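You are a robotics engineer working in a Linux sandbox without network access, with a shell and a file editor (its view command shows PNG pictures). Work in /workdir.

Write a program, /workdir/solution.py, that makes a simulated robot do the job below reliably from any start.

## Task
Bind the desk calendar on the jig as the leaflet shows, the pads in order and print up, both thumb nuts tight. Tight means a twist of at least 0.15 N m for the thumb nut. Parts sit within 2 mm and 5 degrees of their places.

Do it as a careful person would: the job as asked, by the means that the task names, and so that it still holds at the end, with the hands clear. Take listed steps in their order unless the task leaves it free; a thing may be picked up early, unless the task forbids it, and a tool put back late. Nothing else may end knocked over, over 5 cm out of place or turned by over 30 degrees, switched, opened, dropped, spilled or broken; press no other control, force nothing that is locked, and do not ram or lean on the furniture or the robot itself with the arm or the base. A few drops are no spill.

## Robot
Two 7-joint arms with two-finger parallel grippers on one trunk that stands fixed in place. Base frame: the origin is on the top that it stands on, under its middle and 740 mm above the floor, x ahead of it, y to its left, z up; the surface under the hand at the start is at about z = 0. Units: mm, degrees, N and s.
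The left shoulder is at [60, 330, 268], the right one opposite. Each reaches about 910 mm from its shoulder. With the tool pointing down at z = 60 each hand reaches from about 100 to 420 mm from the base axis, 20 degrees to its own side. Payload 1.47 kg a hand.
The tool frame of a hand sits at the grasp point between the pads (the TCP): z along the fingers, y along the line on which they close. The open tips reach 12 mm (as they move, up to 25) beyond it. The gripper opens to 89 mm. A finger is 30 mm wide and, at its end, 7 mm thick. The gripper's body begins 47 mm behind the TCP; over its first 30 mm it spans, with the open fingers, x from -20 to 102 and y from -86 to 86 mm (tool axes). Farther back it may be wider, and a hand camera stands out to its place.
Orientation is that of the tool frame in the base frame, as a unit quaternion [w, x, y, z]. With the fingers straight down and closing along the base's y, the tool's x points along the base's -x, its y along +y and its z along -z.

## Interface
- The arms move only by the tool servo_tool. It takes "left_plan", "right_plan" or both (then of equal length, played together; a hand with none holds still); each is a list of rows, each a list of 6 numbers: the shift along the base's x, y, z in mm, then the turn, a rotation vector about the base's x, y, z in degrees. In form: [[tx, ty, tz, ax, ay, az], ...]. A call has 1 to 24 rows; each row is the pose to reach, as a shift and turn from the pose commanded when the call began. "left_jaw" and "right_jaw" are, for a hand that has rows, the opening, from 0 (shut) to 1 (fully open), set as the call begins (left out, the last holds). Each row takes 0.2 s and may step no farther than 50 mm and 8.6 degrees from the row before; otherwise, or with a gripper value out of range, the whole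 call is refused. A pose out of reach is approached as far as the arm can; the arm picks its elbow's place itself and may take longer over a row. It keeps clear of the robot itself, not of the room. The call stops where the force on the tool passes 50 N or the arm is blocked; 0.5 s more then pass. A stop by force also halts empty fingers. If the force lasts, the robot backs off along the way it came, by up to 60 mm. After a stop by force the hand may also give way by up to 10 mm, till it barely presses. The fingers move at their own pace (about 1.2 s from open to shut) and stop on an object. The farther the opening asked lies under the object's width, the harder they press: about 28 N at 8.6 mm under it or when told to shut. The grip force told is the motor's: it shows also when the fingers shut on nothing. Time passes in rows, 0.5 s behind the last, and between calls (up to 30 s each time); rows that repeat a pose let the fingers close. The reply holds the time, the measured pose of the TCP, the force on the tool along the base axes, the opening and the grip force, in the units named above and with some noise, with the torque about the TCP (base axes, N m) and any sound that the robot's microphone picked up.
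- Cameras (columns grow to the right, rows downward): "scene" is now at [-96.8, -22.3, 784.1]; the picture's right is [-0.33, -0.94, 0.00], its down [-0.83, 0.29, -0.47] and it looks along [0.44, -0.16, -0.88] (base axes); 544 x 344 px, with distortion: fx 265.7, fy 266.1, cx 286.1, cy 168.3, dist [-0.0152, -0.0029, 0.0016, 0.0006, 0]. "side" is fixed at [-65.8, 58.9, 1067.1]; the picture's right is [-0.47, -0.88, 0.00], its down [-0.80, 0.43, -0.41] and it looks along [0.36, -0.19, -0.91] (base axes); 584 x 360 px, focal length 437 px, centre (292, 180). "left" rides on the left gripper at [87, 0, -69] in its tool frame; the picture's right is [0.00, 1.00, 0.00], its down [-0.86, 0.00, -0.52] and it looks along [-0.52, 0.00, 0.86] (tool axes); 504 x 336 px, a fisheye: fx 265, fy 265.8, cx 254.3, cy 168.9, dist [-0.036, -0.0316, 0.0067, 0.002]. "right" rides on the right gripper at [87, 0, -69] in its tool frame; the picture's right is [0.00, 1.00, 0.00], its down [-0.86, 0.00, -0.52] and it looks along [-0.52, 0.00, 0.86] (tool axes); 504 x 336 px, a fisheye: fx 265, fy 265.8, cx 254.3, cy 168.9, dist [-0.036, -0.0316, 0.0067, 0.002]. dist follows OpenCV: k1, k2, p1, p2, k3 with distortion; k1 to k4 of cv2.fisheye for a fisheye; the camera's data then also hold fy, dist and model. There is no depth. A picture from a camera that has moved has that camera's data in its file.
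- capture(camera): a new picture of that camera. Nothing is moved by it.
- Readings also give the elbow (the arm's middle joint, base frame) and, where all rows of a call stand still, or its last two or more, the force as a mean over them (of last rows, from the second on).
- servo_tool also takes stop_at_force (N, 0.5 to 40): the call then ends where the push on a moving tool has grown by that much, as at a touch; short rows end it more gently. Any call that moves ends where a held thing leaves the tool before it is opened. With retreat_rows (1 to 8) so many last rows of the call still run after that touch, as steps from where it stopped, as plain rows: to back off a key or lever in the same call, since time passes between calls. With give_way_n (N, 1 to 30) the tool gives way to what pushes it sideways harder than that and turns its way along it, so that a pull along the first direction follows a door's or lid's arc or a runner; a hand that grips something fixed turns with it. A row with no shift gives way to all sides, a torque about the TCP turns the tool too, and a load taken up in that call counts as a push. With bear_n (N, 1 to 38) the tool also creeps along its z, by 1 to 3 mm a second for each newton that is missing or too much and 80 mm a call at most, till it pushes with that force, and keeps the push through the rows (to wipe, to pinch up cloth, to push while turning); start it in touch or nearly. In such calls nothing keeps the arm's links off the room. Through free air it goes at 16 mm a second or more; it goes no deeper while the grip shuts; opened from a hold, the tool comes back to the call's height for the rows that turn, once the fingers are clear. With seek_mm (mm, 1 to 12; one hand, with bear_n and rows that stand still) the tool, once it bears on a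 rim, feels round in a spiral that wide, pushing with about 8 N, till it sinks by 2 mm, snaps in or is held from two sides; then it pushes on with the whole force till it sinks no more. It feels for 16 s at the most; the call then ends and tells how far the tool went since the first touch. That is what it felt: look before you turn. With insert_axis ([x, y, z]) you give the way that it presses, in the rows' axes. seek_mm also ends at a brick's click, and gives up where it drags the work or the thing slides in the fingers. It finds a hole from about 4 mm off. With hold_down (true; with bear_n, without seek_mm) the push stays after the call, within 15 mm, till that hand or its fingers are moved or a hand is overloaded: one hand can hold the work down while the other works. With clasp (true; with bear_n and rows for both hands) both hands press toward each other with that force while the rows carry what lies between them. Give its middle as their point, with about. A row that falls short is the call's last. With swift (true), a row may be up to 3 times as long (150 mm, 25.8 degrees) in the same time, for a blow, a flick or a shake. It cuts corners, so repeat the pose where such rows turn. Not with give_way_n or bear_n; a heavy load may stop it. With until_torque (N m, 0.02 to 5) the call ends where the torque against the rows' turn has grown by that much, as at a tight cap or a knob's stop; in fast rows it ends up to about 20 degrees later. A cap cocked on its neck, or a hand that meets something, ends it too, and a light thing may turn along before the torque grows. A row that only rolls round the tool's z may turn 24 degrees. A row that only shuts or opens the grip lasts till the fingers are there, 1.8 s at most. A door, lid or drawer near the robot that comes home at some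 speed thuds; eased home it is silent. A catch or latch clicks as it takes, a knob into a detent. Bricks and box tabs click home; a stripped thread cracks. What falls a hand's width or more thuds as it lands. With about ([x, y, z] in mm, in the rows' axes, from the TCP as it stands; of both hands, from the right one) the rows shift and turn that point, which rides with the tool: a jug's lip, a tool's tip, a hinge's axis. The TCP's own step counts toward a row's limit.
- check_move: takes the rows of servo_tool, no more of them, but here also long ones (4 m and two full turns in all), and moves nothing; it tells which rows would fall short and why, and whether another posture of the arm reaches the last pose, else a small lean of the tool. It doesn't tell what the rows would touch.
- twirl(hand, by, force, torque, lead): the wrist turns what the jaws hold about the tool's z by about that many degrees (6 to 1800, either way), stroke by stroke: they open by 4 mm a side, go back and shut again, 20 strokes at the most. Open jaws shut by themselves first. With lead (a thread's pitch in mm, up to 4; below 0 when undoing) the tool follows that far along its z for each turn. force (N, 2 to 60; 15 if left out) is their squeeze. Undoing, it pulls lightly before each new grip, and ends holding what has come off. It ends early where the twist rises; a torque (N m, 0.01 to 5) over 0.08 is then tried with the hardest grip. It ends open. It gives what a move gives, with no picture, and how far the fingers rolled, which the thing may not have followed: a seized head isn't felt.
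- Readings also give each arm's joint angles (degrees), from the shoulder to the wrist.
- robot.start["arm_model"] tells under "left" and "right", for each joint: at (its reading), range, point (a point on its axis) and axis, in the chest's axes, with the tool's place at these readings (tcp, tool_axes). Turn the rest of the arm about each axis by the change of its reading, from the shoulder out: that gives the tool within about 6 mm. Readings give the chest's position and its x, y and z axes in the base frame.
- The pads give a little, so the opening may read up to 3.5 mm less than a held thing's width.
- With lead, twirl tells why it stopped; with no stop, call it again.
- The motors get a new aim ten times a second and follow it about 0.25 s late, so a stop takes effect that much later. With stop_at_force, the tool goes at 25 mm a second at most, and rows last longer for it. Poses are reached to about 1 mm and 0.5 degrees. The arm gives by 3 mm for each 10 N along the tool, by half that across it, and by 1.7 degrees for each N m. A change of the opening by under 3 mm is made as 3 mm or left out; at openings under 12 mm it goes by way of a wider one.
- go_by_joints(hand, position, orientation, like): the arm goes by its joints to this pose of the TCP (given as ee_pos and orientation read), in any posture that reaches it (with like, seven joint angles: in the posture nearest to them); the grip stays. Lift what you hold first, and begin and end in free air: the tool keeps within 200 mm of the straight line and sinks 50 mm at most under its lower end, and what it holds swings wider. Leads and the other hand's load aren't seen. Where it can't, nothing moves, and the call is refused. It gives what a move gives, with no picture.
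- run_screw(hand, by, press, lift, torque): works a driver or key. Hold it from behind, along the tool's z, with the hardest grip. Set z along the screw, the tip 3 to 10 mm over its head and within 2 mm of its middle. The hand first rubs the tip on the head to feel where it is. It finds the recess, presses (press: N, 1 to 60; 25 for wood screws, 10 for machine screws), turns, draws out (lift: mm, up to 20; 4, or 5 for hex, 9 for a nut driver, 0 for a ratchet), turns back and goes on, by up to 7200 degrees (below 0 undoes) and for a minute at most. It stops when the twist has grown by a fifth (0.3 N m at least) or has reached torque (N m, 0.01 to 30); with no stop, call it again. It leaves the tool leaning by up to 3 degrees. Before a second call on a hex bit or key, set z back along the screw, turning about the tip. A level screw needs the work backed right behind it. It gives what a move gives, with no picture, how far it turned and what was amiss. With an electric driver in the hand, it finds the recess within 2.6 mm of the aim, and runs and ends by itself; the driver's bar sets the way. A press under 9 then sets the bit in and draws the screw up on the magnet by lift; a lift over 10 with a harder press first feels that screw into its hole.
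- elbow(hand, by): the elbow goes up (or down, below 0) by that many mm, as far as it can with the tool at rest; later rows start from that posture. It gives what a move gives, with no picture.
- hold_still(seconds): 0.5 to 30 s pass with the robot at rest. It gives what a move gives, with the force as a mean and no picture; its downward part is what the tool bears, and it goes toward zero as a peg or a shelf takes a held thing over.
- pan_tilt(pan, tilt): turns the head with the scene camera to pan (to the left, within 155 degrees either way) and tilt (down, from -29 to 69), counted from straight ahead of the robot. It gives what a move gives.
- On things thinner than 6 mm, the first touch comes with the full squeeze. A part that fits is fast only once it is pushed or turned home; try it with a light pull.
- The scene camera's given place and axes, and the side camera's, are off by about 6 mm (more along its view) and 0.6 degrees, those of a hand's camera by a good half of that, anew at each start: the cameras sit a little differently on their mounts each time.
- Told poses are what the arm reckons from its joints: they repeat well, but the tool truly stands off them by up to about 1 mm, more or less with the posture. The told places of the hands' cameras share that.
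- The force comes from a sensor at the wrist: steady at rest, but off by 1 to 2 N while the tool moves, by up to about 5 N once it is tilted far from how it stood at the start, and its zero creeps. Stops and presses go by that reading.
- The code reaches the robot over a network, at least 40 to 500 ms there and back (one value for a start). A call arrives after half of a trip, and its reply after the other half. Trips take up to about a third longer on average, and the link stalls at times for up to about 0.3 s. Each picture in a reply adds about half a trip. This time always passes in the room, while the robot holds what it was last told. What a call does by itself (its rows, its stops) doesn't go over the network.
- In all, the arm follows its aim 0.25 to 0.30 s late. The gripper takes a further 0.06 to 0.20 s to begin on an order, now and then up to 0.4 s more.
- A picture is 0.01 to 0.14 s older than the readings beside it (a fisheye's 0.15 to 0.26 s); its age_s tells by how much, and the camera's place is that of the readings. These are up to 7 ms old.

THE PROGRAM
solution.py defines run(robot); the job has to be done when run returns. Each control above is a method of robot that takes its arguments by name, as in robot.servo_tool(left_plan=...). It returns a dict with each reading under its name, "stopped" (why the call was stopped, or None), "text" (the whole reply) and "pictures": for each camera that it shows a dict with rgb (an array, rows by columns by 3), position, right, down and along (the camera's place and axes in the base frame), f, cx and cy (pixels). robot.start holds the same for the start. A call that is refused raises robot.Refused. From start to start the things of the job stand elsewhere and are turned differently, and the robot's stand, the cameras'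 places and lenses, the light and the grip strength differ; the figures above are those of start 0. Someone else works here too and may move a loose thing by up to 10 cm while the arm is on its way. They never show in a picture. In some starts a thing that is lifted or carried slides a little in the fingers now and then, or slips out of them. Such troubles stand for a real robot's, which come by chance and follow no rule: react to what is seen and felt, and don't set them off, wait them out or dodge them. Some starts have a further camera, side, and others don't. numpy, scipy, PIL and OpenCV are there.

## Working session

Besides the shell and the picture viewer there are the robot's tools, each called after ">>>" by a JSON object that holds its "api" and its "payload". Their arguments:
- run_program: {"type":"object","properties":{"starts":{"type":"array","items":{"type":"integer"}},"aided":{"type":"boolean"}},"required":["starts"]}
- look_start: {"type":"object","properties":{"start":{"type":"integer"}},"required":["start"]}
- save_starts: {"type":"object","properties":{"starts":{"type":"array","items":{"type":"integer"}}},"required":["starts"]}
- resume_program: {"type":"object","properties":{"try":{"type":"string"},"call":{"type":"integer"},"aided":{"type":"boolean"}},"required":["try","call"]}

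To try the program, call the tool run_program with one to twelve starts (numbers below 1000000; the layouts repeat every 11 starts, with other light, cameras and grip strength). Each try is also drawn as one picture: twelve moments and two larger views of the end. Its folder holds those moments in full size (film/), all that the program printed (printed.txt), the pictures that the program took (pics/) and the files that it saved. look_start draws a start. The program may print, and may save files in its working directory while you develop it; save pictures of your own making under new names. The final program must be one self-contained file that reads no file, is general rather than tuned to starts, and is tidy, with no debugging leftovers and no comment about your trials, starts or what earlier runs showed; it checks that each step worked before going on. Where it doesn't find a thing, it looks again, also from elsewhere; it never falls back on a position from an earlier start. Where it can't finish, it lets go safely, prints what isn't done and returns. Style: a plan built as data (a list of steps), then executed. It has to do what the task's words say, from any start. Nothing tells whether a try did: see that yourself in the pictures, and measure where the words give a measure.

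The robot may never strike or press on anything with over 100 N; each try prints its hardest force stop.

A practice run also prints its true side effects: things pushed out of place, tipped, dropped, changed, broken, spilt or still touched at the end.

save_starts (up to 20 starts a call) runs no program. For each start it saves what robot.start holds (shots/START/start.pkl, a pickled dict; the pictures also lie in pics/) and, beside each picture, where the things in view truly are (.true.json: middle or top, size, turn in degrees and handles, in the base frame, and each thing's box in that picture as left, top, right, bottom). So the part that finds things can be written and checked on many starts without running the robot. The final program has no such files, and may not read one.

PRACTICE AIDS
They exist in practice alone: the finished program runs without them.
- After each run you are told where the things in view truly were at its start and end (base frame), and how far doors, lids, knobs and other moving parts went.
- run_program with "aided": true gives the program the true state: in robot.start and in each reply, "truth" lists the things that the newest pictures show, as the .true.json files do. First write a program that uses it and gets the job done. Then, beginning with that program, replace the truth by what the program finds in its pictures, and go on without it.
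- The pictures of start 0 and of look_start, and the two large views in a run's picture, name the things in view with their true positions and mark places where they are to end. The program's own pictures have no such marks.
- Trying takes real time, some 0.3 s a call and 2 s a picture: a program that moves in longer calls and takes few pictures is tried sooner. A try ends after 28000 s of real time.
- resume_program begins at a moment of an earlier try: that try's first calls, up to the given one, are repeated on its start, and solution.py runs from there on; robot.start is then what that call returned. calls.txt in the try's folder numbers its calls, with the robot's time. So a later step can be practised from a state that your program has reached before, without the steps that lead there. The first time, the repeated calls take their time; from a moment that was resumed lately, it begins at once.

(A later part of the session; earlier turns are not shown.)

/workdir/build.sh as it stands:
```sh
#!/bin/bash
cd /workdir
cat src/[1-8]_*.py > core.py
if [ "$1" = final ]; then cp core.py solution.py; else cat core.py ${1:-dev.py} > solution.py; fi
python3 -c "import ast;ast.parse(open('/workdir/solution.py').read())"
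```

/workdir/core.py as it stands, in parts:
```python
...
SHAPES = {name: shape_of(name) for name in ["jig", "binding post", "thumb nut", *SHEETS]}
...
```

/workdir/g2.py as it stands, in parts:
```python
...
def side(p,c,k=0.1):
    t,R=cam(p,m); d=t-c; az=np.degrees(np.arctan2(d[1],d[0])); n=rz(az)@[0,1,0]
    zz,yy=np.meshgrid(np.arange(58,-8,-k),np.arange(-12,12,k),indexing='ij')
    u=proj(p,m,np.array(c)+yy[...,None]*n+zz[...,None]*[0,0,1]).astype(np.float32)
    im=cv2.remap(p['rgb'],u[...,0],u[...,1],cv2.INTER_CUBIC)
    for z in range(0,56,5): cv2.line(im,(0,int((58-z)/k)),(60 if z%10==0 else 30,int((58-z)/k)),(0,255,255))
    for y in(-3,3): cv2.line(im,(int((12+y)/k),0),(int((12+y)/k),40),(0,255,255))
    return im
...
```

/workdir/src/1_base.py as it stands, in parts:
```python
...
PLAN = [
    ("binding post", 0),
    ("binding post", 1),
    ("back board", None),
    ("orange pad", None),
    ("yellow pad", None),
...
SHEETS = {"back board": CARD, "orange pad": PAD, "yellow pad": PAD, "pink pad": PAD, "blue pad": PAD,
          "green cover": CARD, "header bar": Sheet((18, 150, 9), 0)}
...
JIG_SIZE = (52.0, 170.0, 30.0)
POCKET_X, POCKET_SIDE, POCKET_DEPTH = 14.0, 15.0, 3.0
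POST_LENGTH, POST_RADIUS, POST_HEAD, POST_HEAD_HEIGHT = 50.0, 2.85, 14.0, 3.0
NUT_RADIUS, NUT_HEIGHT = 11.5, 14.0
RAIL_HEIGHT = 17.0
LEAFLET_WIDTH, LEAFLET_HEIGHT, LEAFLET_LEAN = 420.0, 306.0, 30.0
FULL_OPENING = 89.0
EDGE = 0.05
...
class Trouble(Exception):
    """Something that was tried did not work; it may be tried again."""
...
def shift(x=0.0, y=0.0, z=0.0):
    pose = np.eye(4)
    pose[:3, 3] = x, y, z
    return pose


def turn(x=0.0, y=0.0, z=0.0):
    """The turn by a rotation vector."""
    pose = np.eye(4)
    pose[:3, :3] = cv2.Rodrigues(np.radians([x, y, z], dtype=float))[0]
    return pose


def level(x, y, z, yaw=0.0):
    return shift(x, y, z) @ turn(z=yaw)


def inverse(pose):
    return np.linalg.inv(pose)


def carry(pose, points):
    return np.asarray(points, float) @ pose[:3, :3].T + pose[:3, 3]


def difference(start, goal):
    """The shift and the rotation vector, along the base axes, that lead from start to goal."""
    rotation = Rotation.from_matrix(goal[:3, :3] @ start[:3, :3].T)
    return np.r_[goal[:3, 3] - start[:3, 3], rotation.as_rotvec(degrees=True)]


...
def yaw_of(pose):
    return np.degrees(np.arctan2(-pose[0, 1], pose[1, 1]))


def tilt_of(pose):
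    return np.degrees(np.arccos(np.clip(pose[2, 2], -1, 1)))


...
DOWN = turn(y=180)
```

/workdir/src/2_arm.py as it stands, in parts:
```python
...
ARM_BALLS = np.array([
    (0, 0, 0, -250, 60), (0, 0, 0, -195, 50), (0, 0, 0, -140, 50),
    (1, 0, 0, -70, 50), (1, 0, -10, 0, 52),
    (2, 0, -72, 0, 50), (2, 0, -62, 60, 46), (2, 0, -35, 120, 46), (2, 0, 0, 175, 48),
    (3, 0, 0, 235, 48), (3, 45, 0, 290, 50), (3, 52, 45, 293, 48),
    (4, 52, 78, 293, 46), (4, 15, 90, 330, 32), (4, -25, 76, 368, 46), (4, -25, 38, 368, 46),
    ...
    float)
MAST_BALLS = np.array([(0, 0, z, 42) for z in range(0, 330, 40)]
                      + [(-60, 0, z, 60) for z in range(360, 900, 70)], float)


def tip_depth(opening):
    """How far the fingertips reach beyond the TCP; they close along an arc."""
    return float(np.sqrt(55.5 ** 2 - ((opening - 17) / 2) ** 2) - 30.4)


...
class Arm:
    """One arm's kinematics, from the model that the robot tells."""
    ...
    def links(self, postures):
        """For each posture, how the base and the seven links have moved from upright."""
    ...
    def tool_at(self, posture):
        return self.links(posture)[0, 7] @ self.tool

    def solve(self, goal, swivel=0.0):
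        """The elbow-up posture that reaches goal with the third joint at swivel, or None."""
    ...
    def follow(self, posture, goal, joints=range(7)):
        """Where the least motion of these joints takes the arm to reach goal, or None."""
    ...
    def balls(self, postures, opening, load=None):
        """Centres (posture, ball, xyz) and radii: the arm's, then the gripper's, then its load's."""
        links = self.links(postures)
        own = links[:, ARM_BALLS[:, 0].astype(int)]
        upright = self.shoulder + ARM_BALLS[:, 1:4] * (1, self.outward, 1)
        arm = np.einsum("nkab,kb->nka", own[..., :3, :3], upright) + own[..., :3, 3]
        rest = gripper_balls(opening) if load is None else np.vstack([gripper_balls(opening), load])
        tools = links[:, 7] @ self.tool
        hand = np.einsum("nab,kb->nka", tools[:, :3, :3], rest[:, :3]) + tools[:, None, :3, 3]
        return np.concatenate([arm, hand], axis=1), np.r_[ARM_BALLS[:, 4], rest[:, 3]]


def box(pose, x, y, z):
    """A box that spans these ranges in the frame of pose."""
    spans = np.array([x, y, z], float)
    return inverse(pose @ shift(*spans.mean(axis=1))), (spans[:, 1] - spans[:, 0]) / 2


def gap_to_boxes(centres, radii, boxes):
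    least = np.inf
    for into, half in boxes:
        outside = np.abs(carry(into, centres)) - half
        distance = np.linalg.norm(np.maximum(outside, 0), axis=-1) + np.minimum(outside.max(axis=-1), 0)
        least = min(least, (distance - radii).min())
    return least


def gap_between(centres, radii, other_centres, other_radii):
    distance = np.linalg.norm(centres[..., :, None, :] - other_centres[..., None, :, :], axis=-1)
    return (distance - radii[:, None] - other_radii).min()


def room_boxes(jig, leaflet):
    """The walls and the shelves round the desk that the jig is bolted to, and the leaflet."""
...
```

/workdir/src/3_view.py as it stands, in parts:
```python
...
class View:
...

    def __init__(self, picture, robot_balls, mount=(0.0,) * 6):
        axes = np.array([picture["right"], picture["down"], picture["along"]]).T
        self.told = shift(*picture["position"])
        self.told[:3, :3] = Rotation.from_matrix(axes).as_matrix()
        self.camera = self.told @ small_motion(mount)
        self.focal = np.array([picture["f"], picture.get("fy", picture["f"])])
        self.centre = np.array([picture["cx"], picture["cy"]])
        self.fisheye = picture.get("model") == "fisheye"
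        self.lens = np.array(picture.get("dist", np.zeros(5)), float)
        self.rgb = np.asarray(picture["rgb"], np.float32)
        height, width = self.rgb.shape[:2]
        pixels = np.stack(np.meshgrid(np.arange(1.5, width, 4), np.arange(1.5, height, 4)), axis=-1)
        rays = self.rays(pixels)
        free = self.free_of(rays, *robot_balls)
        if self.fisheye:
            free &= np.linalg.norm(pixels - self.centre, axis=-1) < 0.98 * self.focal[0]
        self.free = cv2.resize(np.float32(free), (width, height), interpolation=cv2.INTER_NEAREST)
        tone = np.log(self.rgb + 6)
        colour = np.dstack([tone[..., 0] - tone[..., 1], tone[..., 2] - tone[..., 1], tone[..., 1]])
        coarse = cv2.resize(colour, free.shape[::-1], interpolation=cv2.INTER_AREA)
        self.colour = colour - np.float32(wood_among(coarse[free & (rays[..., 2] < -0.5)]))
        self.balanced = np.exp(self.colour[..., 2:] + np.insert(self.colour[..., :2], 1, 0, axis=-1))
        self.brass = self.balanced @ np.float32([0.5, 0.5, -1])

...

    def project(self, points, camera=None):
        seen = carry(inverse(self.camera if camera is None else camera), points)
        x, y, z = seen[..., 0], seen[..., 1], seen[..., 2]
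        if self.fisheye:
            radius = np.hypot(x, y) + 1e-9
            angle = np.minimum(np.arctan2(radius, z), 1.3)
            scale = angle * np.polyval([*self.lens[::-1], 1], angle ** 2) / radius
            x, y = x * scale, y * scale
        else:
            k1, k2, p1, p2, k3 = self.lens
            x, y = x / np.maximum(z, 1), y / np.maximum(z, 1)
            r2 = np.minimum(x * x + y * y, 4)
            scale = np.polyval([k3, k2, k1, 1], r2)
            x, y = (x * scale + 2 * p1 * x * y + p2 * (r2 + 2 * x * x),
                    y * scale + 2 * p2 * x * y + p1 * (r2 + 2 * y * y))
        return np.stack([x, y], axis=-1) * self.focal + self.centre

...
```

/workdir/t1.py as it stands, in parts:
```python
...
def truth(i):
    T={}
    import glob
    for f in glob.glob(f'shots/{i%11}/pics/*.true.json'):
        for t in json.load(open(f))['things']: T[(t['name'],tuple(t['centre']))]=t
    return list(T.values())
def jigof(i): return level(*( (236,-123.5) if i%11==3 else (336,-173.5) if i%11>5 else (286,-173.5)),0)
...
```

```bash
cd /workdir; python3 - <<'E'
s=open('src/2_arm.py').read()
a=s.index('def gap_to_boxes'); b=s.index('def gap_between')
s=s[:a]+'''def gap_to_boxes(centres, radii, boxes):
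    into, half = (np.array(column)[:, None] for column in zip(*boxes))
    outside = np.abs(centres @ into[..., :3, :3].swapaxes(-1, -2) + into[..., None, :3, 3]) - half[:, None]
    distance = np.linalg.norm(np.maximum(outside, 0), axis=-1) + np.minimum(outside.max(axis=-1), 0)
    return (distance - radii).min()


'''+s[b:]
s=s.replace('''MAST_BALLS = np.array([(0, 0, z, 42) for z in range(0, 330, 40)]
                      + [(-60, 0, z, 60) for z in range(360, 900, 70)], float)
''','''# Balls round the mast between the arms, and round the neck and the head that it bears.
MAST_BALLS = np.array([(30, 0, 10, 42)] + [(0, 0, z, 42) for z in range(0, 330, 40)], float)
HEAD_BALLS = np.array([(-60, 0, z, 60) for z in range(360, 900, 70)], float)
''')
s=s.replace('''        """Centres (posture, ball, xyz) and radii: the arm's, then the gripper's, then its load's."""''','''        """Centres (posture, ball, xyz) and radii: the arm's, then the gripper's, then its load's."""''')
open('src/2_arm.py','w').write(s)
s=open('src/3_view.py').read()
s=s.replace('''    def __init__(self, picture, robot_balls, mount=(0.0,) * 6):''','''    def __init__(self, picture, robot_balls, leaflet=None, mount=(0.0,) * 6):''')
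s=s.replace('''        if self.fisheye:
            free &=''','''        if leaflet is not None:
            free &= self.beside(rays, leaflet)
        if self.fisheye:
            free &=''')
s=s.replace('''    def project(self''','''    def beside(self, rays, leaflet):
        """Which rays miss the leaflet, whose drawings look like the parts."""
        into = inverse(leaflet @ turn(y=LEAFLET_LEAN))
        eye, rays = carry(into, self.camera[:3, 3]), rays @ into[:3, :3].T
        depth = -eye[0] / np.where(rays[..., 0] == 0, 1e-9, rays[..., 0])
        across, up = eye[1] + depth * rays[..., 1], eye[2] + depth * rays[..., 2]
        return (depth < 0) | (np.abs(across) > LEAFLET_WIDTH / 2) | (up < 10) | (up > LEAFLET_HEIGHT)

    def project(self''')
s=s.replace("self.rgb = np.asarray(picture[\"rgb\"], np.float32)\n        height, width = self.rgb.shape[:2]","height, width = picture[\"rgb\"].shape[:2]").replace("np.log(self.rgb + 6)","np.log(np.float32(picture[\"rgb\"]) + 6)")
open('src/3_view.py','w').write(s)
E
cat > src/5_hand.py <<'E'


# ---------------------------------------------------------------- the hands

class Hand:
    """One arm with its gripper and its camera."""

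    def __init__(self, robot, side, reading):
        self.robot, self.side, self.reading = robot, side, reading
        self.arm = Arm(side, reading)
        self.mount = np.zeros(6)
        self.jig = None     # where the jig stands as this hand reckons
        self.part = None    # what it holds
        self.grip = None    # the tool's pose in the frame of that part

    def read(self, name):
        return np.array(self.reading[f"{self.side}_{name}"], float)

    @property
    def pose(self):
        pose = shift(*self.read("ee_pos"))
        pose[:3, :3] = Rotation.from_quat(np.roll(self.read("orientation"), -1)).as_matrix()
        return pose

    @property
    def posture(self):
        return self.read("joint angles")

    @property
    def opening(self):
        return float(self.read("opening"))

    def call(self, control, **arguments):
        """Calls one of the robot's controls, and tells why it was stopped, or None."""
        try:
            reply = getattr(self.robot, control)(**arguments)
        except self.robot.Refused as refusal:
            raise Trouble(f"the robot refused {control}: {refusal}") from None
        self.reading.update(reply)
        return reply["stopped"]

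    def play(self, rows, opening=None, **stops):
        if opening is not None:
            stops[f"{self.side}_jaw"] = float(np.clip(opening / FULL_OPENING, 0, 1))
        return self.call("servo_tool", **{f"{self.side}_plan": np.round(rows, 3).tolist()}, **stops)

    def slide(self, goal, row=30.0, opening=None, **stops):
        """Goes straight toward goal in rows of this length, and tells what stopped it, or None."""
        while True:
            step = difference(self.pose, goal)
            count = int(max(np.linalg.norm(step[:3]) / row, np.linalg.norm(step[3:]) / 7)) + 1
            shares = np.arange(1, min(count, 23) + 1) / count
            stopped = self.play(np.outer(np.r_[shares, shares[-1]], step), opening, **stops)
            if stopped or count <= 23:
                return stopped
            if np.abs(difference(self.pose, goal)).sum() > np.abs(step).sum() - 2:
                return "the arm gets no farther"

    def move(self, goal, row=30.0, opening=None, **stops):
        """Goes straight to goal, through what should be free air."""
        stopped = self.slide(goal, row, opening, **stops)
        if stopped or np.abs(difference(self.pose, goal)).max() > 4:
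            raise Trouble(f"the {self.side} hand did not get through ({stopped or 'out of reach'})")

    def settle(self, goal):
        """Goes to a goal nearby as exactly as the arm can."""
        for _ in range(4):
            self.move(goal, 10.0)
            error = np.abs(difference(self.pose, goal))
            if error[:2].max() < 0.25 and error[2] < 0.5 and error[3:].max() < 0.25:
                return

    def lower(self, depth, row=1.5, force=3.0):
        """Goes down by depth or till something is touched, and tells whether that happened."""
        return self.slide(shift(z=-depth) @ self.pose, row, stop_at_force=force) is not None

    def rise(self, height, row=25.0):
        """Goes straight up till the TCP is at least this high."""
        if self.pose[2, 3] < height - 5:
            self.move(shift(z=height - self.pose[2, 3]) @ self.pose, row)

    def jaws(self, opening):
        self.play(np.zeros((4 + int(abs(opening - self.opening) / 12), 6)), opening)

    def go(self, posture):
        pose = self.arm.tool_at(posture)
        orientation = np.roll(Rotation.from_matrix(pose[:3, :3]).as_quat(), 1)
        stopped = self.call("go_by_joints", hand=self.side, position=pose[:3, 3].tolist(),
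                            orientation=orientation.tolist(), like=np.round(posture, 2).tolist())
        if stopped:
            raise Trouble(f"the {self.side} arm was stopped on its way ({stopped})")

    def load(self):
        """Balls round the held part, in the tool frame."""
        if self.part is None:
            return None
        corners = np.vstack(SHAPES[self.part.name][0])
        low, high = np.r_[corners.min(axis=0)[:2], 0], corners.max(axis=0)
        spans = [np.linspace(a, b, int((b - a) / 22) + 2) for a, b in zip(low, high)]
        centres = carry(inverse(self.grip), list(itertools.product(*spans)))
        return np.c_[centres, np.full(len(centres), 5.0)]


@dataclass(eq=False)
class Part:
    name: str
    pose: np.ndarray
    bound: bool = False     # it sits in its place on the jig

    def boxes(self):
        bodies = SHAPES[self.name][0]
        return [box(self.pose, *zip(body.min(axis=0) * (1, 1, 0), body.max(axis=0))) for body in bodies]


def rack_boxes(card):
    """The piece of pad board, with its two rails, that a card lies on."""
    foot = level(card[0, 3], card[1, 3], 0, yaw_of(card))
    rails = [box(foot, (-47, 47), (y - 6, y + 6), (0, RAIL_HEIGHT)) for y in (-50, 50)]
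    return rails + [box(foot, (-47, 47), (-93, 93), (0, 7))]
E
cat > src/6_space.py <<'E'


# ---------------------------------------------------------------- moving about the desk

class Desk:
    """The robot at its desk: what stands where, and how the arms get about in it."""

    def __init__(self, robot):
        self.robot = robot
        reading = dict(robot.start)
        self.hands = [Hand(robot, side, reading) for side in ("left", "right")]
        self.jig = None
        self.leaflet = None
        self.parts = []
        self.racks = []

    def other(self, hand):
        return self.hands[hand is self.hands[0]]

    def ease(self, hand, postures, opening, idle=None, load=None, skip=None):
        """How freely the arm holds these postures: 1 with room to spare, under 0 when it does not.
        idle is the other arm's posture, if not its present one, and skip a part to leave out."""
        other = self.other(hand)
        centres, radii = hand.arm.balls(postures, opening, load)
        beyond, sizes = other.arm.balls(other.posture if idle is None else idle, FULL_OPENING)
        trunk = np.vstack([MAST_BALLS, HEAD_BALLS])
        link = np.r_[ARM_BALLS[:, 0], np.full(len(radii) - len(ARM_BALLS), 7)]
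        arm, wrist, tool = link >= 2, link >= 5, link == 7
        low = [box(np.eye(4), (-2000, 2000), (-2000, 2000), (-99, -9)), *self.racks,
               box(self.jig, (-26, 26), (-85, 85), (0, 30)), box(self.jig, (-10, 10), (-101, 101), (0, 7))]
        low += [part_box for part in self.parts if part is not skip for part_box in part.boxes()]
        far = min(
            gap_to_boxes(centres[:, arm], radii[arm], room_boxes(self.jig, self.leaflet)),
            gap_between(centres[:, arm], radii[arm], np.vstack([beyond[0], trunk[:, :3]]), np.r_[sizes, trunk[:, 3]]),
            gap_between(centres[:, wrist], radii[wrist], centres[:, link <= 2], radii[link <= 2]),
            gap_to_boxes(centres[:, wrist & ~tool], radii[wrist & ~tool], low))
        near = gap_to_boxes(centres[:, tool], radii[tool], low)
        comfort = min(hand.arm.comfort(posture) for posture in np.atleast_2d(postures))
        return min(far / 40, near / 8, comfort / 20, 1.0)

    def reach(self, hand, poses, opening, idle=None, skip=None, beat=0.0):
        """The ease and the first posture of the best way through these poses, if it beats beat."""
        best = (beat, None)
        for swivel in (0, -20, 20, -40, 40, -60):
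            strain = abs(swivel) / 400
            posture = hand.arm.solve(poses[0], swivel) if 1 - strain > best[0] else None
            postures = [posture]
            for pose in poses[1:]:
                postures.append(None if postures[-1] is None else hand.arm.follow(postures[-1], pose))
            if postures[-1] is not None:
                ease = self.ease(hand, postures, opening, idle, skip=skip) - strain
                best = (ease, posture) if ease > best[0] else best
        return best

    def way_ease(self, hand, start, goal):
        """The ease of the way from one posture to another, as go_by_joints takes it."""
        postures = np.linspace(start, goal, int(np.abs(goal - start).max() / 5) + 3)
        track = (hand.arm.links(postures)[:, 7] @ hand.arm.tool)[:, :3, 3]
        stray = np.linalg.norm(track - np.linspace(track[0], track[-1], len(track)), axis=1).max()
        if stray > 170 or track[:, 2].min() < min(track[0, 2], track[-1, 2]) - 30:
            return -1.0
        return self.ease(hand, postures[1:], hand.opening, load=hand.load(), skip=hand.part)

    def travel(self, hand, goal):
        """Takes the arm to this posture, by way of another one where the direct way is tight."""
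        hand.rise(TRAVEL_HEIGHT)
        start = hand.posture
        if np.abs(goal - start).max() < 2:
            return
        wanted = 0.8 * min(self.way_ease(hand, end, end) for end in (start, goal))
        ease, route = self.way_ease(hand, start, goal), [goal]
        chance = np.random.default_rng(0)
        for _ in range(400):
            if ease >= wanted:
                break
            shares = chance.uniform(0.2, 0.8) + chance.uniform(-0.3, 0.3, 7)
            via = start + shares * (goal - start) + chance.normal(size=7) * (15, 10, 10, 10, 0, 0, 20)
            via = hand.arm.follow(via, upright(hand.arm.tool_at(via)))
            first = -1 if via is None else self.way_ease(hand, start, via)
            if first > ease and min(first, self.way_ease(hand, via, goal)) > ease:
                ease, route = min(first, self.way_ease(hand, via, goal)), [via, goal]
        if ease < min(wanted, 0.15):
            raise Trouble(f"the {hand.side} arm has no free way")
        for posture in route:
            hand.go(posture)

    def parks(self, hand):
        """Postures in which the arm waits on its own side, with its shoulder turned outward."""
        found = []
        for bearing, radius, height in PARKS:
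            foot = level(*hand.arm.shoulder[:2], height, hand.arm.outward * bearing)
            posture = hand.arm.solve(foot @ level(radius, 0, 0, hand.arm.outward * 45) @ DOWN, -135)
            if posture is not None:
                centres, radii = hand.arm.balls(posture, FULL_OPENING)
                if gap_to_boxes(centres, radii, room_boxes(self.jig, self.leaflet)) > 25:
                    found.append(posture)
        return found or [hand.posture]

    def park(self, hand, posture=None):
        posture = self.parks(hand)[0] if posture is None else posture
        if np.abs(hand.posture - posture).max() > 15:
            self.travel(hand, posture)


def upright(tool):
    """This tool pose with the fingers straight down, and no lower than the height for travel."""
    return level(tool[0, 3], tool[1, 3], max(tool[2, 3], TRAVEL_HEIGHT), yaw_of(tool)) @ DOWN


def above(tool, height=None):
    """This tool pose, raised to the height for travel."""
    return shift(z=TRAVEL_HEIGHT - tool[2, 3]) @ tool
E
cat > src/7_grips.py <<'E'


# ---------------------------------------------------------------- how to take a part

@dataclass
class Choice:
    """One way to take a part to its place."""
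    hand: Hand
    grip: np.ndarray    # the tool's pose in the part's frame
    idle: np.ndarray    # the other arm's posture meanwhile
    posture: np.ndarray  # the arm's posture above the part
    key: tuple


def width_of(name):
    return {"binding post": 2 * POST_RADIUS, "thumb nut": 2 * NUT_RADIUS}.get(name) or SHEETS[name].size[0]


def clear_opening(name):
    return width_of(name) + 15


def grip_at(name, tips, yaw, tilt):
    """The tool's pose with its fingertips at this point; a tilt raises the camera's side."""
    return turn(z=yaw) @ shift(*tips) @ DOWN @ turn(y=tilt) @ shift(z=-tip_depth(width_of(name)))


def grips_of(part):
    """The grips on a part as pairs of a strain and the tool's pose in the part's frame."""
    name = part.name
    if name == "thumb nut":
        return [(0.0, grip_at(name, (0, 0, 3.5), yaw, 0)) for yaw in range(0, 360, 15)]
    if name == "binding post":
        return [(abs(tilt) / 60, grip_at(name, (5, 0, 30), yaw, tilt))
                for yaw in range(0, 360, 15) for tilt in (0, 15, 30)]
    grips = []
    for yaw, tilt, along in itertools.product((90, -90), (0, 10, 18, 25, -10), (0, -12, 12, -24, 24)):
        corner = max(-2.5 - 0.08 * abs(tilt), 1.5 - part.pose[2, 3])
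        tips = (along, 0, corner + 15 * np.sin(np.radians(abs(tilt))))
        grips.append((abs(tilt) / 70 + abs(along) / 200, grip_at(name, tips, yaw, tilt)))
    return grips


def seats_of(name, slot, stack):
    """The poses in the jig's frame in which this part may go on a stack so high."""
    if name == "binding post":
        return [level(POCKET_X, POCKET_YS[slot], JIG_SIZE[2] - POCKET_DEPTH, yaw) for yaw in range(0, 360, 90)]
    if name == "thumb nut":
        return [level(POCKET_X, POCKET_YS[slot], stack, yaw) for yaw in range(0, 360, 30)]
    hole_x = SHEETS[name].hole_x
    return [level(POCKET_X - hole_x, 0, stack, yaw) for yaw in ((0,) if hole_x else (0, 180))]


def best_seat(desk, hand, name, grip, seats, idle=None, beat=0.0):
    """The ease, the posture above it and the seat that suits this grip best."""
    best = (beat, None, None)
    for seat in seats:
        tool = hand.jig @ shift(z=10) @ seat @ grip
        poses = [above(tool), tool]
        if name == "thumb nut":
            poses += [tool @ turn(z=roll) for roll in (60, 120, 60, 0, -60)]
        ease, posture = desk.reach(hand, poses, clear_opening(name), idle, hand.part, best[0])
        if posture is not None:
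            best = (ease, posture, seat)
    return best


def choose(desk, part, seats, failed):
    """The best way to take this part to one of the seats; failed counts the mishaps of each way."""
    options = []
    for hand in desk.hands:
        for index, idle in enumerate(desk.parks(desk.other(hand))):
            switch = 0.05 * (np.abs(desk.other(hand).posture - idle).max() > 15)
            for number, (strain, grip) in enumerate(grips_of(part)):
                key = (hand.side, number)
                options.append((strain + switch + 0.08 * index + 0.3 * failed.count(key), hand, idle, grip, key))
    merit, best = -np.inf, None
    for strain, hand, idle, grip, key in sorted(options, key=lambda option: option[0]):
        beat = max(merit + strain + 0.02, LEAST_EASE)
        if beat >= 1:
            break
        tool = part.pose @ grip
        ease, posture = desk.reach(hand, [above(tool), tool], clear_opening(part.name), idle, part, beat)
        if posture is not None:
            seat_ease, seat_posture, _ = best_seat(desk, hand, part.name, grip, seats, idle, beat)
            if seat_posture is not None:
                merit, best = min(ease, seat_ease) - strain, Choice(hand, grip, idle, posture, key)
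    if best is None:
        raise Trouble(f"no hand can take the {part.name} where it lies")
    return best
E
sed -i 's/^FULL_OPENING = 89.0/FULL_OPENING = 89.0\nTRAVEL_HEIGHT = 150.0\nLEAST_EASE = 0.1\nPOCKET_YS = (HOLE_Y, -HOLE_Y)\n# Where an idle hand may wait: bearing outward from its shoulder, distance and height.\nPARKS = ((35, 380, 230), (25, 380, 230), (5, 400, 230), (-5, 400, 230))/' src/1_base.py
./build.sh final
cat > t3.py <<'E'
from t1 import *
import time,sys
class R:
    class Refused(Exception): pass
def desk_of(i):
    r=R(); r.start=pickle.load(open(f'shots/{i}/start.pkl','rb')); d=Desk(r); d.jig=jigof(i)
    for h in d.hands: h.jig=d.jig
    for t in truth(i):
        if t['name']=='leaflet': d.leaflet=level(*t['centre'][:2],0,t['yaw']+90)@shift(-98,0,0)
        if t['name'] in SHAPES:
            p=Part(t['name'],level(*t['centre'][:2],t['foot_top_z'][0],t['yaw']+90)); d.parts.append(p)
            if p.pose[2,3]>10: d.racks+=rack_boxes(p.pose)
    return d
if __name__=='__main__':
  for i in map(int,sys.argv[1:]):
    d=desk_of(i); print('layout',i,[len(d.parks(h)) for h in d.hands],[d.parks(h)[0].round() for h in d.hands]); stack=30
    for name,slot in PLAN:
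        t=time.time(); part=[p for p in d.parts if p.name==name and not p.bound][0]; seats=seats_of(name,slot,stack)
        try:
            c=choose(d,part,seats,[]); tool=part.pose@c.grip
            e=d.reach(c.hand,[above(tool),tool],clear_opening(name),c.idle,part)[0]; e2,q2,seat=best_seat(d,c.hand,name,c.grip,seats,c.idle)
            print('  %-12s %-5s'%(name[:12],c.hand.side),part.pose[:2,3],'yaw %4.0f tilt %2.0f idleJ1 %4.0f'%(yaw_of(tool),180-tilt_of(tool),c.idle[0]),'J3 %3.0f %3.0f'%(c.posture[2],q2[2]),'ease %.2f %.2f'%(e,e2),'%.1fs'%(time.time()-t))
        except Trouble as x: print('  ',x,part.pose[:2,3],'%.1fs'%(time.time()-t))
        part.pose=d.jig@seats[0]; part.bound=True
        if name in SHEETS: stack+=SHEETS[name].size[2]
E
python3 t3.py 0 3
```

```text
layout 0 [1, 2] [array([  32.,   19.,   15.,   94.,   -5.,   68., -131.]), array([  95.,   25., -135.,  133.,   19.,   66., -151.])]
  binding post left  [ 384. -262.] yaw   14 tilt  0 idleJ1   95 J3   0   0 ease 1.00 1.00 4.1s
  binding post left  [ 393. -104.] yaw -125 tilt  0 idleJ1   95 J3   0   0 ease 1.00 1.00 1.0s
  back board   right [ 345. -456.] yaw   97 tilt  0 idleJ1   32 J3   0   0 ease 0.94 1.00 0.1s
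  orange pad   right [241. 215.] yaw  -91 tilt 10 idleJ1   32 J3   0   0 ease 1.00 1.00 0.9s
  yellow pad   right [ 437. -444.] yaw   97 tilt  0 idleJ1   32 J3   0   0 ease 1.00 1.00 0.1s
  pink pad     left  [427. 212.] yaw   89 tilt  0 idleJ1   95 J3  20   0 ease 0.89 1.00 0.8s
  blue pad     right [ 252. -467.] yaw   97 tilt  0 idleJ1   32 J3 -40   0 ease 0.90 1.00 0.2s
  green cover  left  [334. 214.] yaw   89 tilt  0 idleJ1   95 J3  40   0 ease 0.90 1.00 0.3sTraceback (most recent call last):
  File "/workdir/t3.py", line 18, in <module>
    t=time.time(); part=[p for p in d.parts if p.name==name and not p.bound][0]; seats=seats_of(name,slot,stack)
                        ~~~~~~~~~~~~~~~~~~~~~~~~~~~~~~~~~~~~~~~~~~~~~~~~~~~~^^^
IndexError: list index out of range
```

```bash
cd /workdir; sed -i "s/for t in json.load(open(f))\['things'\]: T/for t in json.load(open(f))['things']: t['name']=t['name'].replace('walnut ',''); T/" t1.py
cat > t4.py <<'E'
from t3 import *
for i in (0,3,6):
  d=desk_of(i)
  for h in d.hands:
    for b,r,z in ((45,380,230),(35,380,230),(25,380,230),(15,380,230),(5,380,230),(-5,380,230),(-15,380,230),(25,330,280),(10,330,280),(0,330,280)):
      out=[]
      for yaw in (90,180,-90):
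        foot=level(*h.arm.shoulder[:2],z,h.arm.outward*b); q=h.arm.solve(foot@level(r,0,0,h.arm.outward*yaw)@DOWN,-135)
        if q is None: out.append(None); continue
        c,rr=h.arm.balls(q,89); out.append((round(gap_to_boxes(c,rr,room_boxes(d.jig,d.leaflet))),round(q[6])))
      if i!=6: print(i,h.side,b,r,z,q.round() if q is not None else None,out)
E
python3 t4.py
```

```text
0 left 45 380 230 [  85.   25. -135.  133.   19.   66.   74.] [(-170, -106), (-170, -16), (-170, 74)]
0 left 35 380 230 [  95.   25. -135.  133.   19.   66.   74.] [(-139, -106), (-149, -16), (-140, 74)]
0 left 25 380 230 [ 105.   25. -135.  133.   19.   66.   74.] [(-71, -106), (-102, -16), (-120, 74)]
0 left 15 380 230 [ 115.   25. -135.  133.   19.   66.   74.] [(-11, -106), (-43, -16), (-63, 74)]
0 left 5 380 230 [ 125.   25. -135.  133.   19.   66.   74.] [(38, -106), (21, -16), (0, 74)]
0 left -5 380 230 [ 135.   25. -135.  133.   19.   66.   74.] [(41, -106), (41, -16), (41, 74)]
0 left -15 380 230 [ 145.   25. -135.  133.   19.   66.   74.] [(33, -106), (33, -16), (33, 74)]
0 left 25 330 280 [  94.   46. -135.  133.   31.   84.   60.] [(-50, -120), (-81, -30), (-99, 60)]
0 left 10 330 280 [ 109.   46. -135.  133.   31.   84.   60.] [(41, -120), (-3, -30), (-24, 60)]
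0 left 0 330 280 [ 119.   46. -135.  133.   31.   84.   60.] [(57, -120), (55, -30), (32, 60)]
0 right 45 380 230 [  85.   25. -135.  134.   19.   66.   74.] [(9, -106), (-4, -16), (-4, 74)]
0 right 35 380 230 [  95.   25. -135.  134.   19.   66.   74.] [(69, -106), (53, -16), (37, 74)]
0 right 25 380 230 [ 105.   25. -135.  134.   19.   66.   74.] [(75, -106), (75, -16), (75, 74)]
0 right 15 380 230 [ 115.   25. -135.  134.   19.   66.   74.] [(53, -106), (53, -16), (53, 74)]
0 right 5 380 230 [ 125.   25. -135.  134.   19.   66.   74.] [(41, -106), (41, -16), (41, 74)]
0 right -5 380 230 [ 135.   25. -135.  134.   19.   66.   74.] [(41, -106), (41, -16), (41, 74)]
0 right -15 380 230 [ 145.   25. -135.  134.   19.   66.   74.] [(53, -106), (53, -16), (53, 74)]
0 right 25 330 280 [  94.   46. -135.  134.   31.   84.   60.] [(119, -120), (119, -30), (108, 60)]
0 right 10 330 280 [ 109.   46. -135.  134.   31.   84.   60.] [(93, -120), (93, -30), (93, 60)]
0 right 0 330 280 [ 119.   46. -135.  134.   31.   84.   60.] [(88, -120), (88, -30), (88, 60)]
3 left 45 380 230 [  85.   25. -135.  134.   19.   66.   74.] [(-137, -106), (-142, -16), (-142, 74)]
3 left 35 380 230 [  95.   25. -135.  134.   19.   66.   74.] [(-89, -106), (-104, -16), (-120, 74)]
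3 left 25 380 230 [ 105.   25. -135.  134.   19.   66.   74.] [(-21, -106), (-52, -16), (-70, 74)]
3 left 15 380 230 [ 115.   25. -135.  134.   19.   66.   74.] [(4, -106), (4, -16), (-13, 74)]
3 left 5 380 230 [ 125.   25. -135.  134.   19.   66.   74.] [(-6, -106), (-6, -16), (-6, 74)]
3 left -5 380 230 [ 135.   25. -135.  134.   19.   66.   74.] [(-6, -106), (-6, -16), (-6, 74)]
3 left -15 380 230 [ 145.   25. -135.  134.   19.   66.   74.] [(4, -106), (4, -16), (4, 74)]
3 left 25 330 280 [  94.   46. -135.  134.   31.   84.   60.] [(0, -120), (-31, -30), (-49, 60)]
3 left 10 330 280 [ 109.   46. -135.  134.   31.   84.   60.] [(43, -120), (43, -30), (26, 60)]
3 left 0 330 280 [ 119.   46. -135.  134.   31.   84.   60.] [(38, -120), (38, -30), (38, 60)]
3 right 45 380 230 [  85.   25. -135.  134.   19.   66.   74.] [(-41, -106), (-54, -16), (-54, 74)]
3 right 35 380 230 [  95.   25. -135.  134.   19.   66.   74.] [(18, -106), (3, -16), (-13, 74)]
3 right 25 380 230 [ 105.   25. -135.  134.   19.   66.   74.] [(26, -106), (26, -16), (26, 74)]
3 right 15 380 230 [ 115.   25. -135.  134.   19.   66.   74.] [(4, -106), (4, -16), (4, 74)]
3 right 5 380 230 [ 125.   25. -135.  134.   19.   66.   74.] [(-6, -106), (-6, -16), (-6, 74)]
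3 right -5 380 230 [ 135.   25. -135.  134.   19.   66.   74.] [(-6, -106), (-6, -16), (-6, 74)]
3 right -15 380 230 [ 145.   25. -135.  134.   19.   66.   74.] [(4, -106), (4, -16), (4, 74)]
3 right 25 330 280 [  94.   46. -135.  134.   31.   84.   60.] [(69, -120), (69, -30), (58, 60)]
3 right 10 330 280 [ 109.   46. -135.  134.   31.   84.   60.] [(43, -120), (43, -30), (43, 60)]
3 right 0 330 280 [ 119.   46. -135.  134.   31.   84.   60.] [(38, -120), (38, -30), (38, 60)]
```

```bash
cd /workdir; python3 - <<'E'
s=open('src/6_space.py').read()
a=s.index('    def parks'); b=s.index('    def park(')
s=s[:a]+'''    def parks(self, hand):
        """Postures in which the arm may wait on its own side: two plain ones, and two with the
        shoulder turned out of the other arm's way."""
        found = []
        for swivels in ((0, -25, -50), (-135,)):
            roomy = []
            for bearing in (45, 30, 10, -10):
                foot = level(*hand.arm.shoulder[:2], 0, hand.arm.outward * bearing)
                postures = (hand.arm.solve(foot @ level(330, 0, 230, 180) @ DOWN, swivel) for swivel in swivels)
                roomy += [posture for posture in postures if posture is not None and gap_to_boxes(
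                    *hand.arm.balls(posture, FULL_OPENING), room_boxes(self.jig, self.leaflet)) > 28][:1]
            found += roomy[:1] + roomy[1:][-1:]
        return found or [hand.posture]

'''+s[b:]
open('src/6_space.py','w').write(s)
s=open('src/1_base.py').read()
a=s.index('# Where an idle hand'); b=s.index('\n',s.index('PARKS ='))+1
open('src/1_base.py','w').write(s[:a]+s[b:])
s=open('t3.py').read()
s=s.replace("[d.parks(h)[0].round() for h in d.hands]","[[tuple(q[[0,2]].round().astype(int).tolist()) for q in d.parks(h)] for h in d.hands]").replace("idleJ1 %4.0f'%(yaw_of(tool),180-tilt_of(tool),c.idle[0])","idle %4.0f %4.0f'%(yaw_of(tool),180-tilt_of(tool),c.idle[0],c.idle[2])")
open('t3.py','w').write(s)
E
./build.sh final; (python3 t3.py 0 1 2 3 4 5 > /tmp/a.txt &  python3 t3.py 6 7 8 9 10 > /tmp/b.txt; wait); cat /tmp/a.txt /tmp/b.txt | grep -v "tilt  0 .*ease \(1.00\|0.9.\) \(1.00\|0.9.\) [0-4]\.[0-9]s"
```

```text
layout 0 [1, 4] [[(136, -135)], [(-45, 0), (10, 0), (81, -135), (136, -135)]]
  orange pad   right [241. 215.] yaw  -91 tilt 10 idle  136 -135 J3   0   0 ease 0.99 1.00 2.3s
  pink pad     left  [427. 212.] yaw   89 tilt  0 idle  -45    0 J3  20   0 ease 0.89 1.00 0.8s
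  thumb nut    right [114. -30.] yaw  165 tilt  0 idle  136 -135 J3   0   0 ease 0.82 1.00 6.5s
layout 1 [1, 4] [[(136, -135)], [(-45, 0), (10, 0), (81, -135), (136, -135)]]
  orange pad   right [241. 255.] yaw  -99 tilt 18 idle  136 -135 J3  40   0 ease 0.70 0.98 10.1s
  pink pad     left  [425. 225.] yaw   81 tilt 10 idle  -45    0 J3  20   0 ease 0.92 1.00 1.6s
  blue pad     right [ 238. -442.] yaw   76 tilt 10 idle  136 -135 J3  20   0 ease 0.95 1.00 4.2s
  thumb nut    left  [ 149. -281.] yaw -170 tilt  0 idle  136 -135 J3   0   0 ease 0.23 0.85 10.5s
layout 2 [1, 4] [[(136, -135)], [(-45, 0), (10, 0), (81, -135), (136, -135)]]
  binding post left  [ 323. -157.] yaw    5 tilt 30 idle  -45    0 J3   0   0 ease 0.83 1.00 13.4s
  orange pad   left  [283. 225.] yaw   94 tilt 10 idle  -45    0 J3  40   0 ease 0.90 1.00 1.8s
  pink pad     left  [469. 238.] yaw   94 tilt 10 idle  -45    0 J3   0   0 ease 0.89 1.00 1.9s
  header bar   right [ 359. -304.] yaw -166 tilt 10 idle  136 -135 J3   0   0 ease 1.00 1.00 0.8s
  thumb nut    left  [ 209. -195.] yaw  -18 tilt  0 idle  -45    0 J3   0   0 ease 0.71 1.00 7.3s
layout 3 [4, 4] [[(-10, 0), (10, 0), (116, -135), (136, -135)], [(-30, 0), (10, 0), (96, -135), (136, -135)]]
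  back board   left  [ 274. -367.] yaw   84 tilt 10 idle  -30    0 J3   0 -20 ease 1.00 0.91 2.6s
   no hand can take the blue pad where it lies [ 181. -356.] 24.7s
layout 4 [1, 4] [[(136, -135)], [(-45, 0), (10, 0), (81, -135), (136, -135)]]
  binding post right [ 543. -396.] yaw  110 tilt  0 idle  136 -135 J3   0   0 ease 0.63 1.00 9.4s
  binding post left  [ 175. -166.] yaw -129 tilt  0 idle  -45    0 J3   0   0 ease 0.86 1.00 2.3s
  pink pad     left  [533. 240.] yaw   89 tilt  0 idle  -45    0 J3   0   0 ease 0.75 1.00 1.8s
  blue pad     right [ 205. -385.] yaw  -94 tilt 25 idle  136 -135 J3 -60   0 ease 0.85 0.93 9.6s
  green cover  left  [440. 243.] yaw   89 tilt 10 idle  -45    0 J3  20   0 ease 0.86 1.00 2.4s
  thumb nut    left  [ 240. -261.] yaw   47 tilt  0 idle  -45    0 J3   0   0 ease 0.59 1.00 5.0s
layout 5 [1, 4] [[(136, -135)], [(-45, 0), (10, 0), (81, -135), (136, -135)]]
  orange pad   right [177. 249.] yaw  -90 tilt 18 idle  136 -135 J3 -20   0 ease 0.58 0.98 14.2s
  green cover  left  [270. 248.] yaw  -90 tilt 18 idle  -45    0 J3  40 -40 ease 0.87 0.90 4.4s
  thumb nut    left  [ 195. -193.] yaw -143 tilt  0 idle   10    0 J3   0   0 ease 1.00 0.98 7.6s
   no hand can take the thumb nut where it lies [ 329. -141.] 5.2s
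layout 6 [1, 4] [[(136, -135)], [(-45, 0), (10, 0), (81, -135), (136, -135)]]
  binding post left  [ 229. -295.] yaw   62 tilt 15 idle  -45    0 J3   0   0 ease 0.96 1.00 6.8s
  orange pad   right [196. 239.] yaw  -80 tilt 18 idle  136 -135 J3 -20   0 ease 0.77 1.00 9.2s
  pink pad     left  [379. 270.] yaw  100 tilt  0 idle  -45    0 J3  40   0 ease 0.88 1.00 0.4s
  blue pad     right [ 218. -438.] yaw   92 tilt 10 idle  136 -135 J3 -40   0 ease 0.89 1.00 4.9s
  thumb nut    right [ 562. -446.] yaw   24 tilt  0 idle  136 -135 J3   0   0 ease 1.00 1.00 6.1s
layout 7 [1, 4] [[(136, -135)], [(-45, 0), (10, 0), (81, -135), (136, -135)]]
  orange pad   right [195. 167.] yaw  108 tilt 10 idle  136 -135 J3   0   0 ease 0.95 1.00 1.8s
  thumb nut    left  [ 198. -220.] yaw  103 tilt  0 idle   81 -135 J3  40   0 ease 0.59 1.00 38.9s
layout 8 [1, 4] [[(136, -135)], [(-45, 0), (10, 0), (81, -135), (136, -135)]]
  blue pad     right [ 222. -388.] yaw  -92 tilt 18 idle  136 -135 J3 -60   0 ease 0.85 1.00 9.1s
  green cover  left  [427. 242.] yaw   96 tilt 10 idle  -45    0 J3  20   0 ease 0.88 1.00 2.7s
  header bar   left  [ 493. -171.] yaw   70 tilt  0 idle  -45    0 J3   0   0 ease 0.80 1.00 2.3s
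layout 9 [1, 4] [[(136, -135)], [(-45, 0), (10, 0), (81, -135), (136, -135)]]
  orange pad   left  [274. 256.] yaw   83 tilt  0 idle  -45    0 J3  20   0 ease 0.57 1.00 5.2s
  pink pad     left  [459. 234.] yaw  -97 tilt 10 idle  -45    0 J3   0 -40 ease 0.81 0.90 3.2s
layout 10 [1, 4] [[(136, -135)], [(-45, 0), (10, 0), (81, -135), (136, -135)]]
  binding post left  [597. 142.] yaw  -77 tilt  0 idle  -45    0 J3   0   0 ease 0.24 1.00 15.7s
  orange pad   right [257. 217.] yaw  -89 tilt 10 idle  136 -135 J3   0   0 ease 0.85 1.00 3.3s
  pink pad     left  [443. 222.] yaw   91 tilt 10 idle  -45    0 J3  20   0 ease 0.93 1.00 1.1s
```

```bash
cd /workdir; cat > t4.py <<'E'
from t3 import *
def why(d,hand,postures,opening,idle,skip=None):
    other=d.other(hand); centres,radii=hand.arm.balls(postures,opening); beyond,sizes=other.arm.balls(idle,89)
    link=np.r_[ARM_BALLS[:,0],np.full(len(radii)-len(ARM_BALLS),7)]; arm,wrist,tool=link>=2,link>=5,link==7
    low=[*d.racks,box(d.jig,(-26,26),(-85,85),(0,30))]+[b for p in d.parts if p is not skip for b in p.boxes()]
    o=len(beyond[0]); 
    return dict(room=[round(gap_to_boxes(centres[:,arm],radii[arm],[b])) for b in room_boxes(d.jig,d.leaflet)],
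      obase=round(gap_between(centres[:,arm],radii[arm],beyond[0][:5],sizes[:5])),other=round(gap_between(centres[:,arm],radii[arm],beyond[0][5:],sizes[5:])),mast=round(gap_between(centres[:,arm],radii[arm],MAST_BALLS[:,:3],MAST_BALLS[:,3])),head=round(gap_between(centres[:,arm],radii[arm],HEAD_BALLS[:,:3],HEAD_BALLS[:,3])),
      own=round(gap_between(centres[:,wrist],radii[wrist],centres[:,link<=2],radii[link<=2])),near=round(gap_to_boxes(centres[:,tool],radii[tool],low),1),comfort=round(min(hand.arm.comfort(q) for q in np.atleast_2d(postures))))
if __name__=='__main__':
  d=desk_of(0); h=d.hands[0]
  for b in (10,-10,-25):
    for sw in (-50,-25,0,25,50):
        q=h.arm.solve(level(*h.arm.shoulder[:2],0,b)@level(330,0,230,180)@DOWN,sw); print(b,sw,None if q is None else (q.round(),why(d,h,q,89,d.parks(d.hands[1])[0])['room']))
  d=desk_of(3); p=[p for p in d.parts if p.name=='blue pad'][0]; print(yaw_of(p.pose))
  for h in d.hands:
   for yaw in (90,-90):
    for tilt in (0,18,25,35,-20):
      for along in (-24,24):
        tool=p.pose@grip_at(p.name,(along,0,3),yaw,tilt); best=None
        for idle in d.parks(d.other(h))[2:3]:
          for sw in (0,-30,30,-60):
            q=h.arm.solve(tool,sw); q2=None if q is None else h.arm.follow(q,above(tool))
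            if q2 is not None:
                e=d.ease(h,[q,q2],71,idle,skip=p)
                if best is None or e>best[0]: best=(round(e,2),sw,why(d,h,[q,q2],71,idle,p))
        if best and best[0]>-0.6: print(h.side,yaw,tilt,along,best)
  d=desk_of(10); p=[p for p in d.parts if p.pose[0,3]>590][0]; c=choose(d,p,seats_of(p.name,0,30),[]); print(why(d,c.hand,c.posture,21,c.idle,p))
  d=desk_of(1); p=[p for p in d.parts if abs(p.pose[0,3]-149)<1][0]; c=choose(d,p,seats_of(p.name,0,69),[]); print(why(d,c.hand,[c.posture,c.hand.arm.follow(c.posture,p.pose@c.grip)],38,c.idle,p))
E
python3 t4.py
```

```text
10 -50 (array([ 52., -47., -50., 140., -35.,  77.,  32.]), [-149, 914, 198, 94, 94, 292])
10 -25 (array([ 19., -31., -25., 142., -14.,  66.,  12.]), [-49, 890, 198, 94, 94, 292])
10 0 (array([-10., -28.,   0., 143.,   0.,  65.,   0.]), [-4, 888, 198, 94, 94, 292])
10 25 (array([-39., -31.,  25., 142.,  14.,  66., -12.]), [-3, 873, 198, 94, 94, 292])
10 50 (array([-72., -47.,  50., 140.,  35.,  77., -32.]), [-3, 766, 198, 94, 94, 292])
-10 -50 (array([ 72., -47., -50., 140., -35.,  77.,  32.]), [-152, 865, 198, 94, 94, 208])
-10 -25 (array([ 39., -31., -25., 142., -14.,  66.,  12.]), [-62, 865, 198, 94, 94, 208])
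-10 0 (array([ 10., -28.,   0., 143.,   0.,  65.,   0.]), [3, 865, 198, 94, 94, 208])
-10 25 (array([-19., -31.,  25., 142.,  14.,  66., -12.]), [75, 865, 198, 94, 94, 208])
-10 50 (array([-52., -47.,  50., 140.,  35.,  77., -32.]), [112, 778, 198, 94, 94, 208])
-25 -50 (array([ 87., -47., -50., 140., -35.,  77.,  32.]), [-140, 786, 231, 120, 120, 182])
-25 -25 (array([ 54., -31., -25., 142., -14.,  66.,  12.]), [-70, 786, 231, 120, 120, 182])
-25 0 (array([ 25., -28.,   0., 143.,   0.,  65.,   0.]), [-13, 786, 231, 120, 120, 182])
-25 25 (array([ -4., -31.,  25., 142.,  14.,  66., -12.]), [52, 786, 231, 120, 120, 182])
-25 50 (array([-37., -47.,  50., 140.,  35.,  77., -32.]), [149, 781, 231, 120, 120, 182])
-6.000000000000001
left 90 0 24 (np.float64(-0.1), 0, {'room': [155, 188, 371, 231, 231, 207], 'obase': -4, 'other': 9, 'mast': 66, 'head': 75, 'own': 257, 'near': np.float64(8.9), 'comfort': 27})
left 90 18 -24 (np.float64(-0.08), 0, {'room': [154, 172, 375, 233, 233, 217], 'obase': -3, 'other': 23, 'mast': 77, 'head': 72, 'own': 247, 'near': np.float64(11.9), 'comfort': 27})
left 90 18 24 (np.float64(0.0), 30, {'room': [185, 219, 310, 159, 159, 199], 'obase': 0, 'other': 35, 'mast': 134, 'head': 157, 'own': 236, 'near': np.float64(5.0), 'comfort': 24})
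left 90 25 -24 (np.float64(-0.11), 30, {'room': [184, 186, 308, 163, 163, 213], 'obase': -4, 'other': 43, 'mast': 138, 'head': 164, 'own': 244, 'near': np.float64(10.3), 'comfort': 18})
left 90 25 24 (np.float64(0.08), 30, {'room': [188, 233, 302, 152, 152, 196], 'obase': 3, 'other': 57, 'mast': 136, 'head': 163, 'own': 228, 'near': np.float64(3.9), 'comfort': 12})
left 90 35 -24 (np.float64(-0.1), 30, {'room': [188, 206, 290, 150, 150, 207], 'obase': -4, 'other': 59, 'mast': 149, 'head': 173, 'own': 234, 'near': np.float64(7.9), 'comfort': 2})
left 90 35 24 (0.16, 0, {'room': [138, 254, 376, 257, 257, 191], 'obase': 9, 'other': 43, 'mast': 49, 'head': 43, 'own': 212, 'near': np.float64(3.1), 'comfort': 3})
left -90 0 -24 (np.float64(-0.1), 0, {'room': [155, 253, 371, 231, 231, 207], 'obase': -4, 'other': 9, 'mast': 66, 'head': 75, 'own': 257, 'near': np.float64(8.9), 'comfort': 4})
left -90 -20 -24 (np.float64(0.03), 0, {'room': [153, 280, 377, 235, 235, 198], 'obase': 1, 'other': 37, 'mast': 77, 'head': 73, 'own': 228, 'near': np.float64(4.7), 'comfort': 14})
left -90 -20 24 (np.float64(-0.09), 0, {'room': [154, 232, 377, 234, 234, 216], 'obase': -4, 'other': 26, 'mast': 77, 'head': 71, 'own': 245, 'near': np.float64(11.5), 'comfort': 10})
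right 90 25 24 (-0.53, -30, {'room': [683, -20, 377, 247, 247, 196], 'obase': 464, 'other': 333, 'mast': 194, 'head': 197, 'own': 3, 'near': np.float64(3.9), 'comfort': -11})
right 90 35 -24 (-0.54, -30, {'room': [685, -14, 379, 254, 254, 207], 'obase': 465, 'other': 341, 'mast': 192, 'head': 195, 'own': -4, 'near': np.float64(7.9), 'comfort': -11})
right 90 35 24 (np.float64(0.22), 0, {'room': [637, 58, 376, 254, 254, 191], 'obase': 421, 'other': 303, 'mast': 172, 'head': 190, 'own': 9, 'near': np.float64(3.1), 'comfort': 6})
right 90 -20 -24 (-0.47, 30, {'room': [555, 102, 387, 281, 281, 241], 'obase': 344, 'other': 168, 'mast': 35, 'head': -7, 'own': -1, 'near': np.float64(4.7), 'comfort': -9})
right -90 25 24 (-0.09, -60, {'room': [730, 75, 387, 287, 287, 244], 'obase': 491, 'other': 371, 'mast': 167, 'head': 164, 'own': 19, 'near': np.float64(3.9), 'comfort': -2})
right -90 35 -24 (-0.21, 0, {'room': [620, 80, 384, 297, 297, 222], 'obase': 427, 'other': 231, 'mast': 100, 'head': 42, 'own': -1, 'near': np.float64(7.9), 'comfort': -4})
right -90 35 24 (np.float64(0.39), -30, {'room': [691, 32, 389, 301, 301, 248], 'obase': 487, 'other': 305, 'mast': 160, 'head': 110, 'own': 26, 'near': np.float64(3.1), 'comfort': 14})
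{'room': [78, 773, 89, 55, 21, 25], 'obase': 484, 'other': 438, 'mast': 173, 'head': 184, 'own': 228, 'near': np.float64(141.4), 'comfort': 44}
{'room': [102, 336, 434, 296, 296, 242], 'obase': 9, 'other': 24, 'mast': 72, 'head': 60, 'own': 239, 'near': np.float64(48.3), 'comfort': 43}
```

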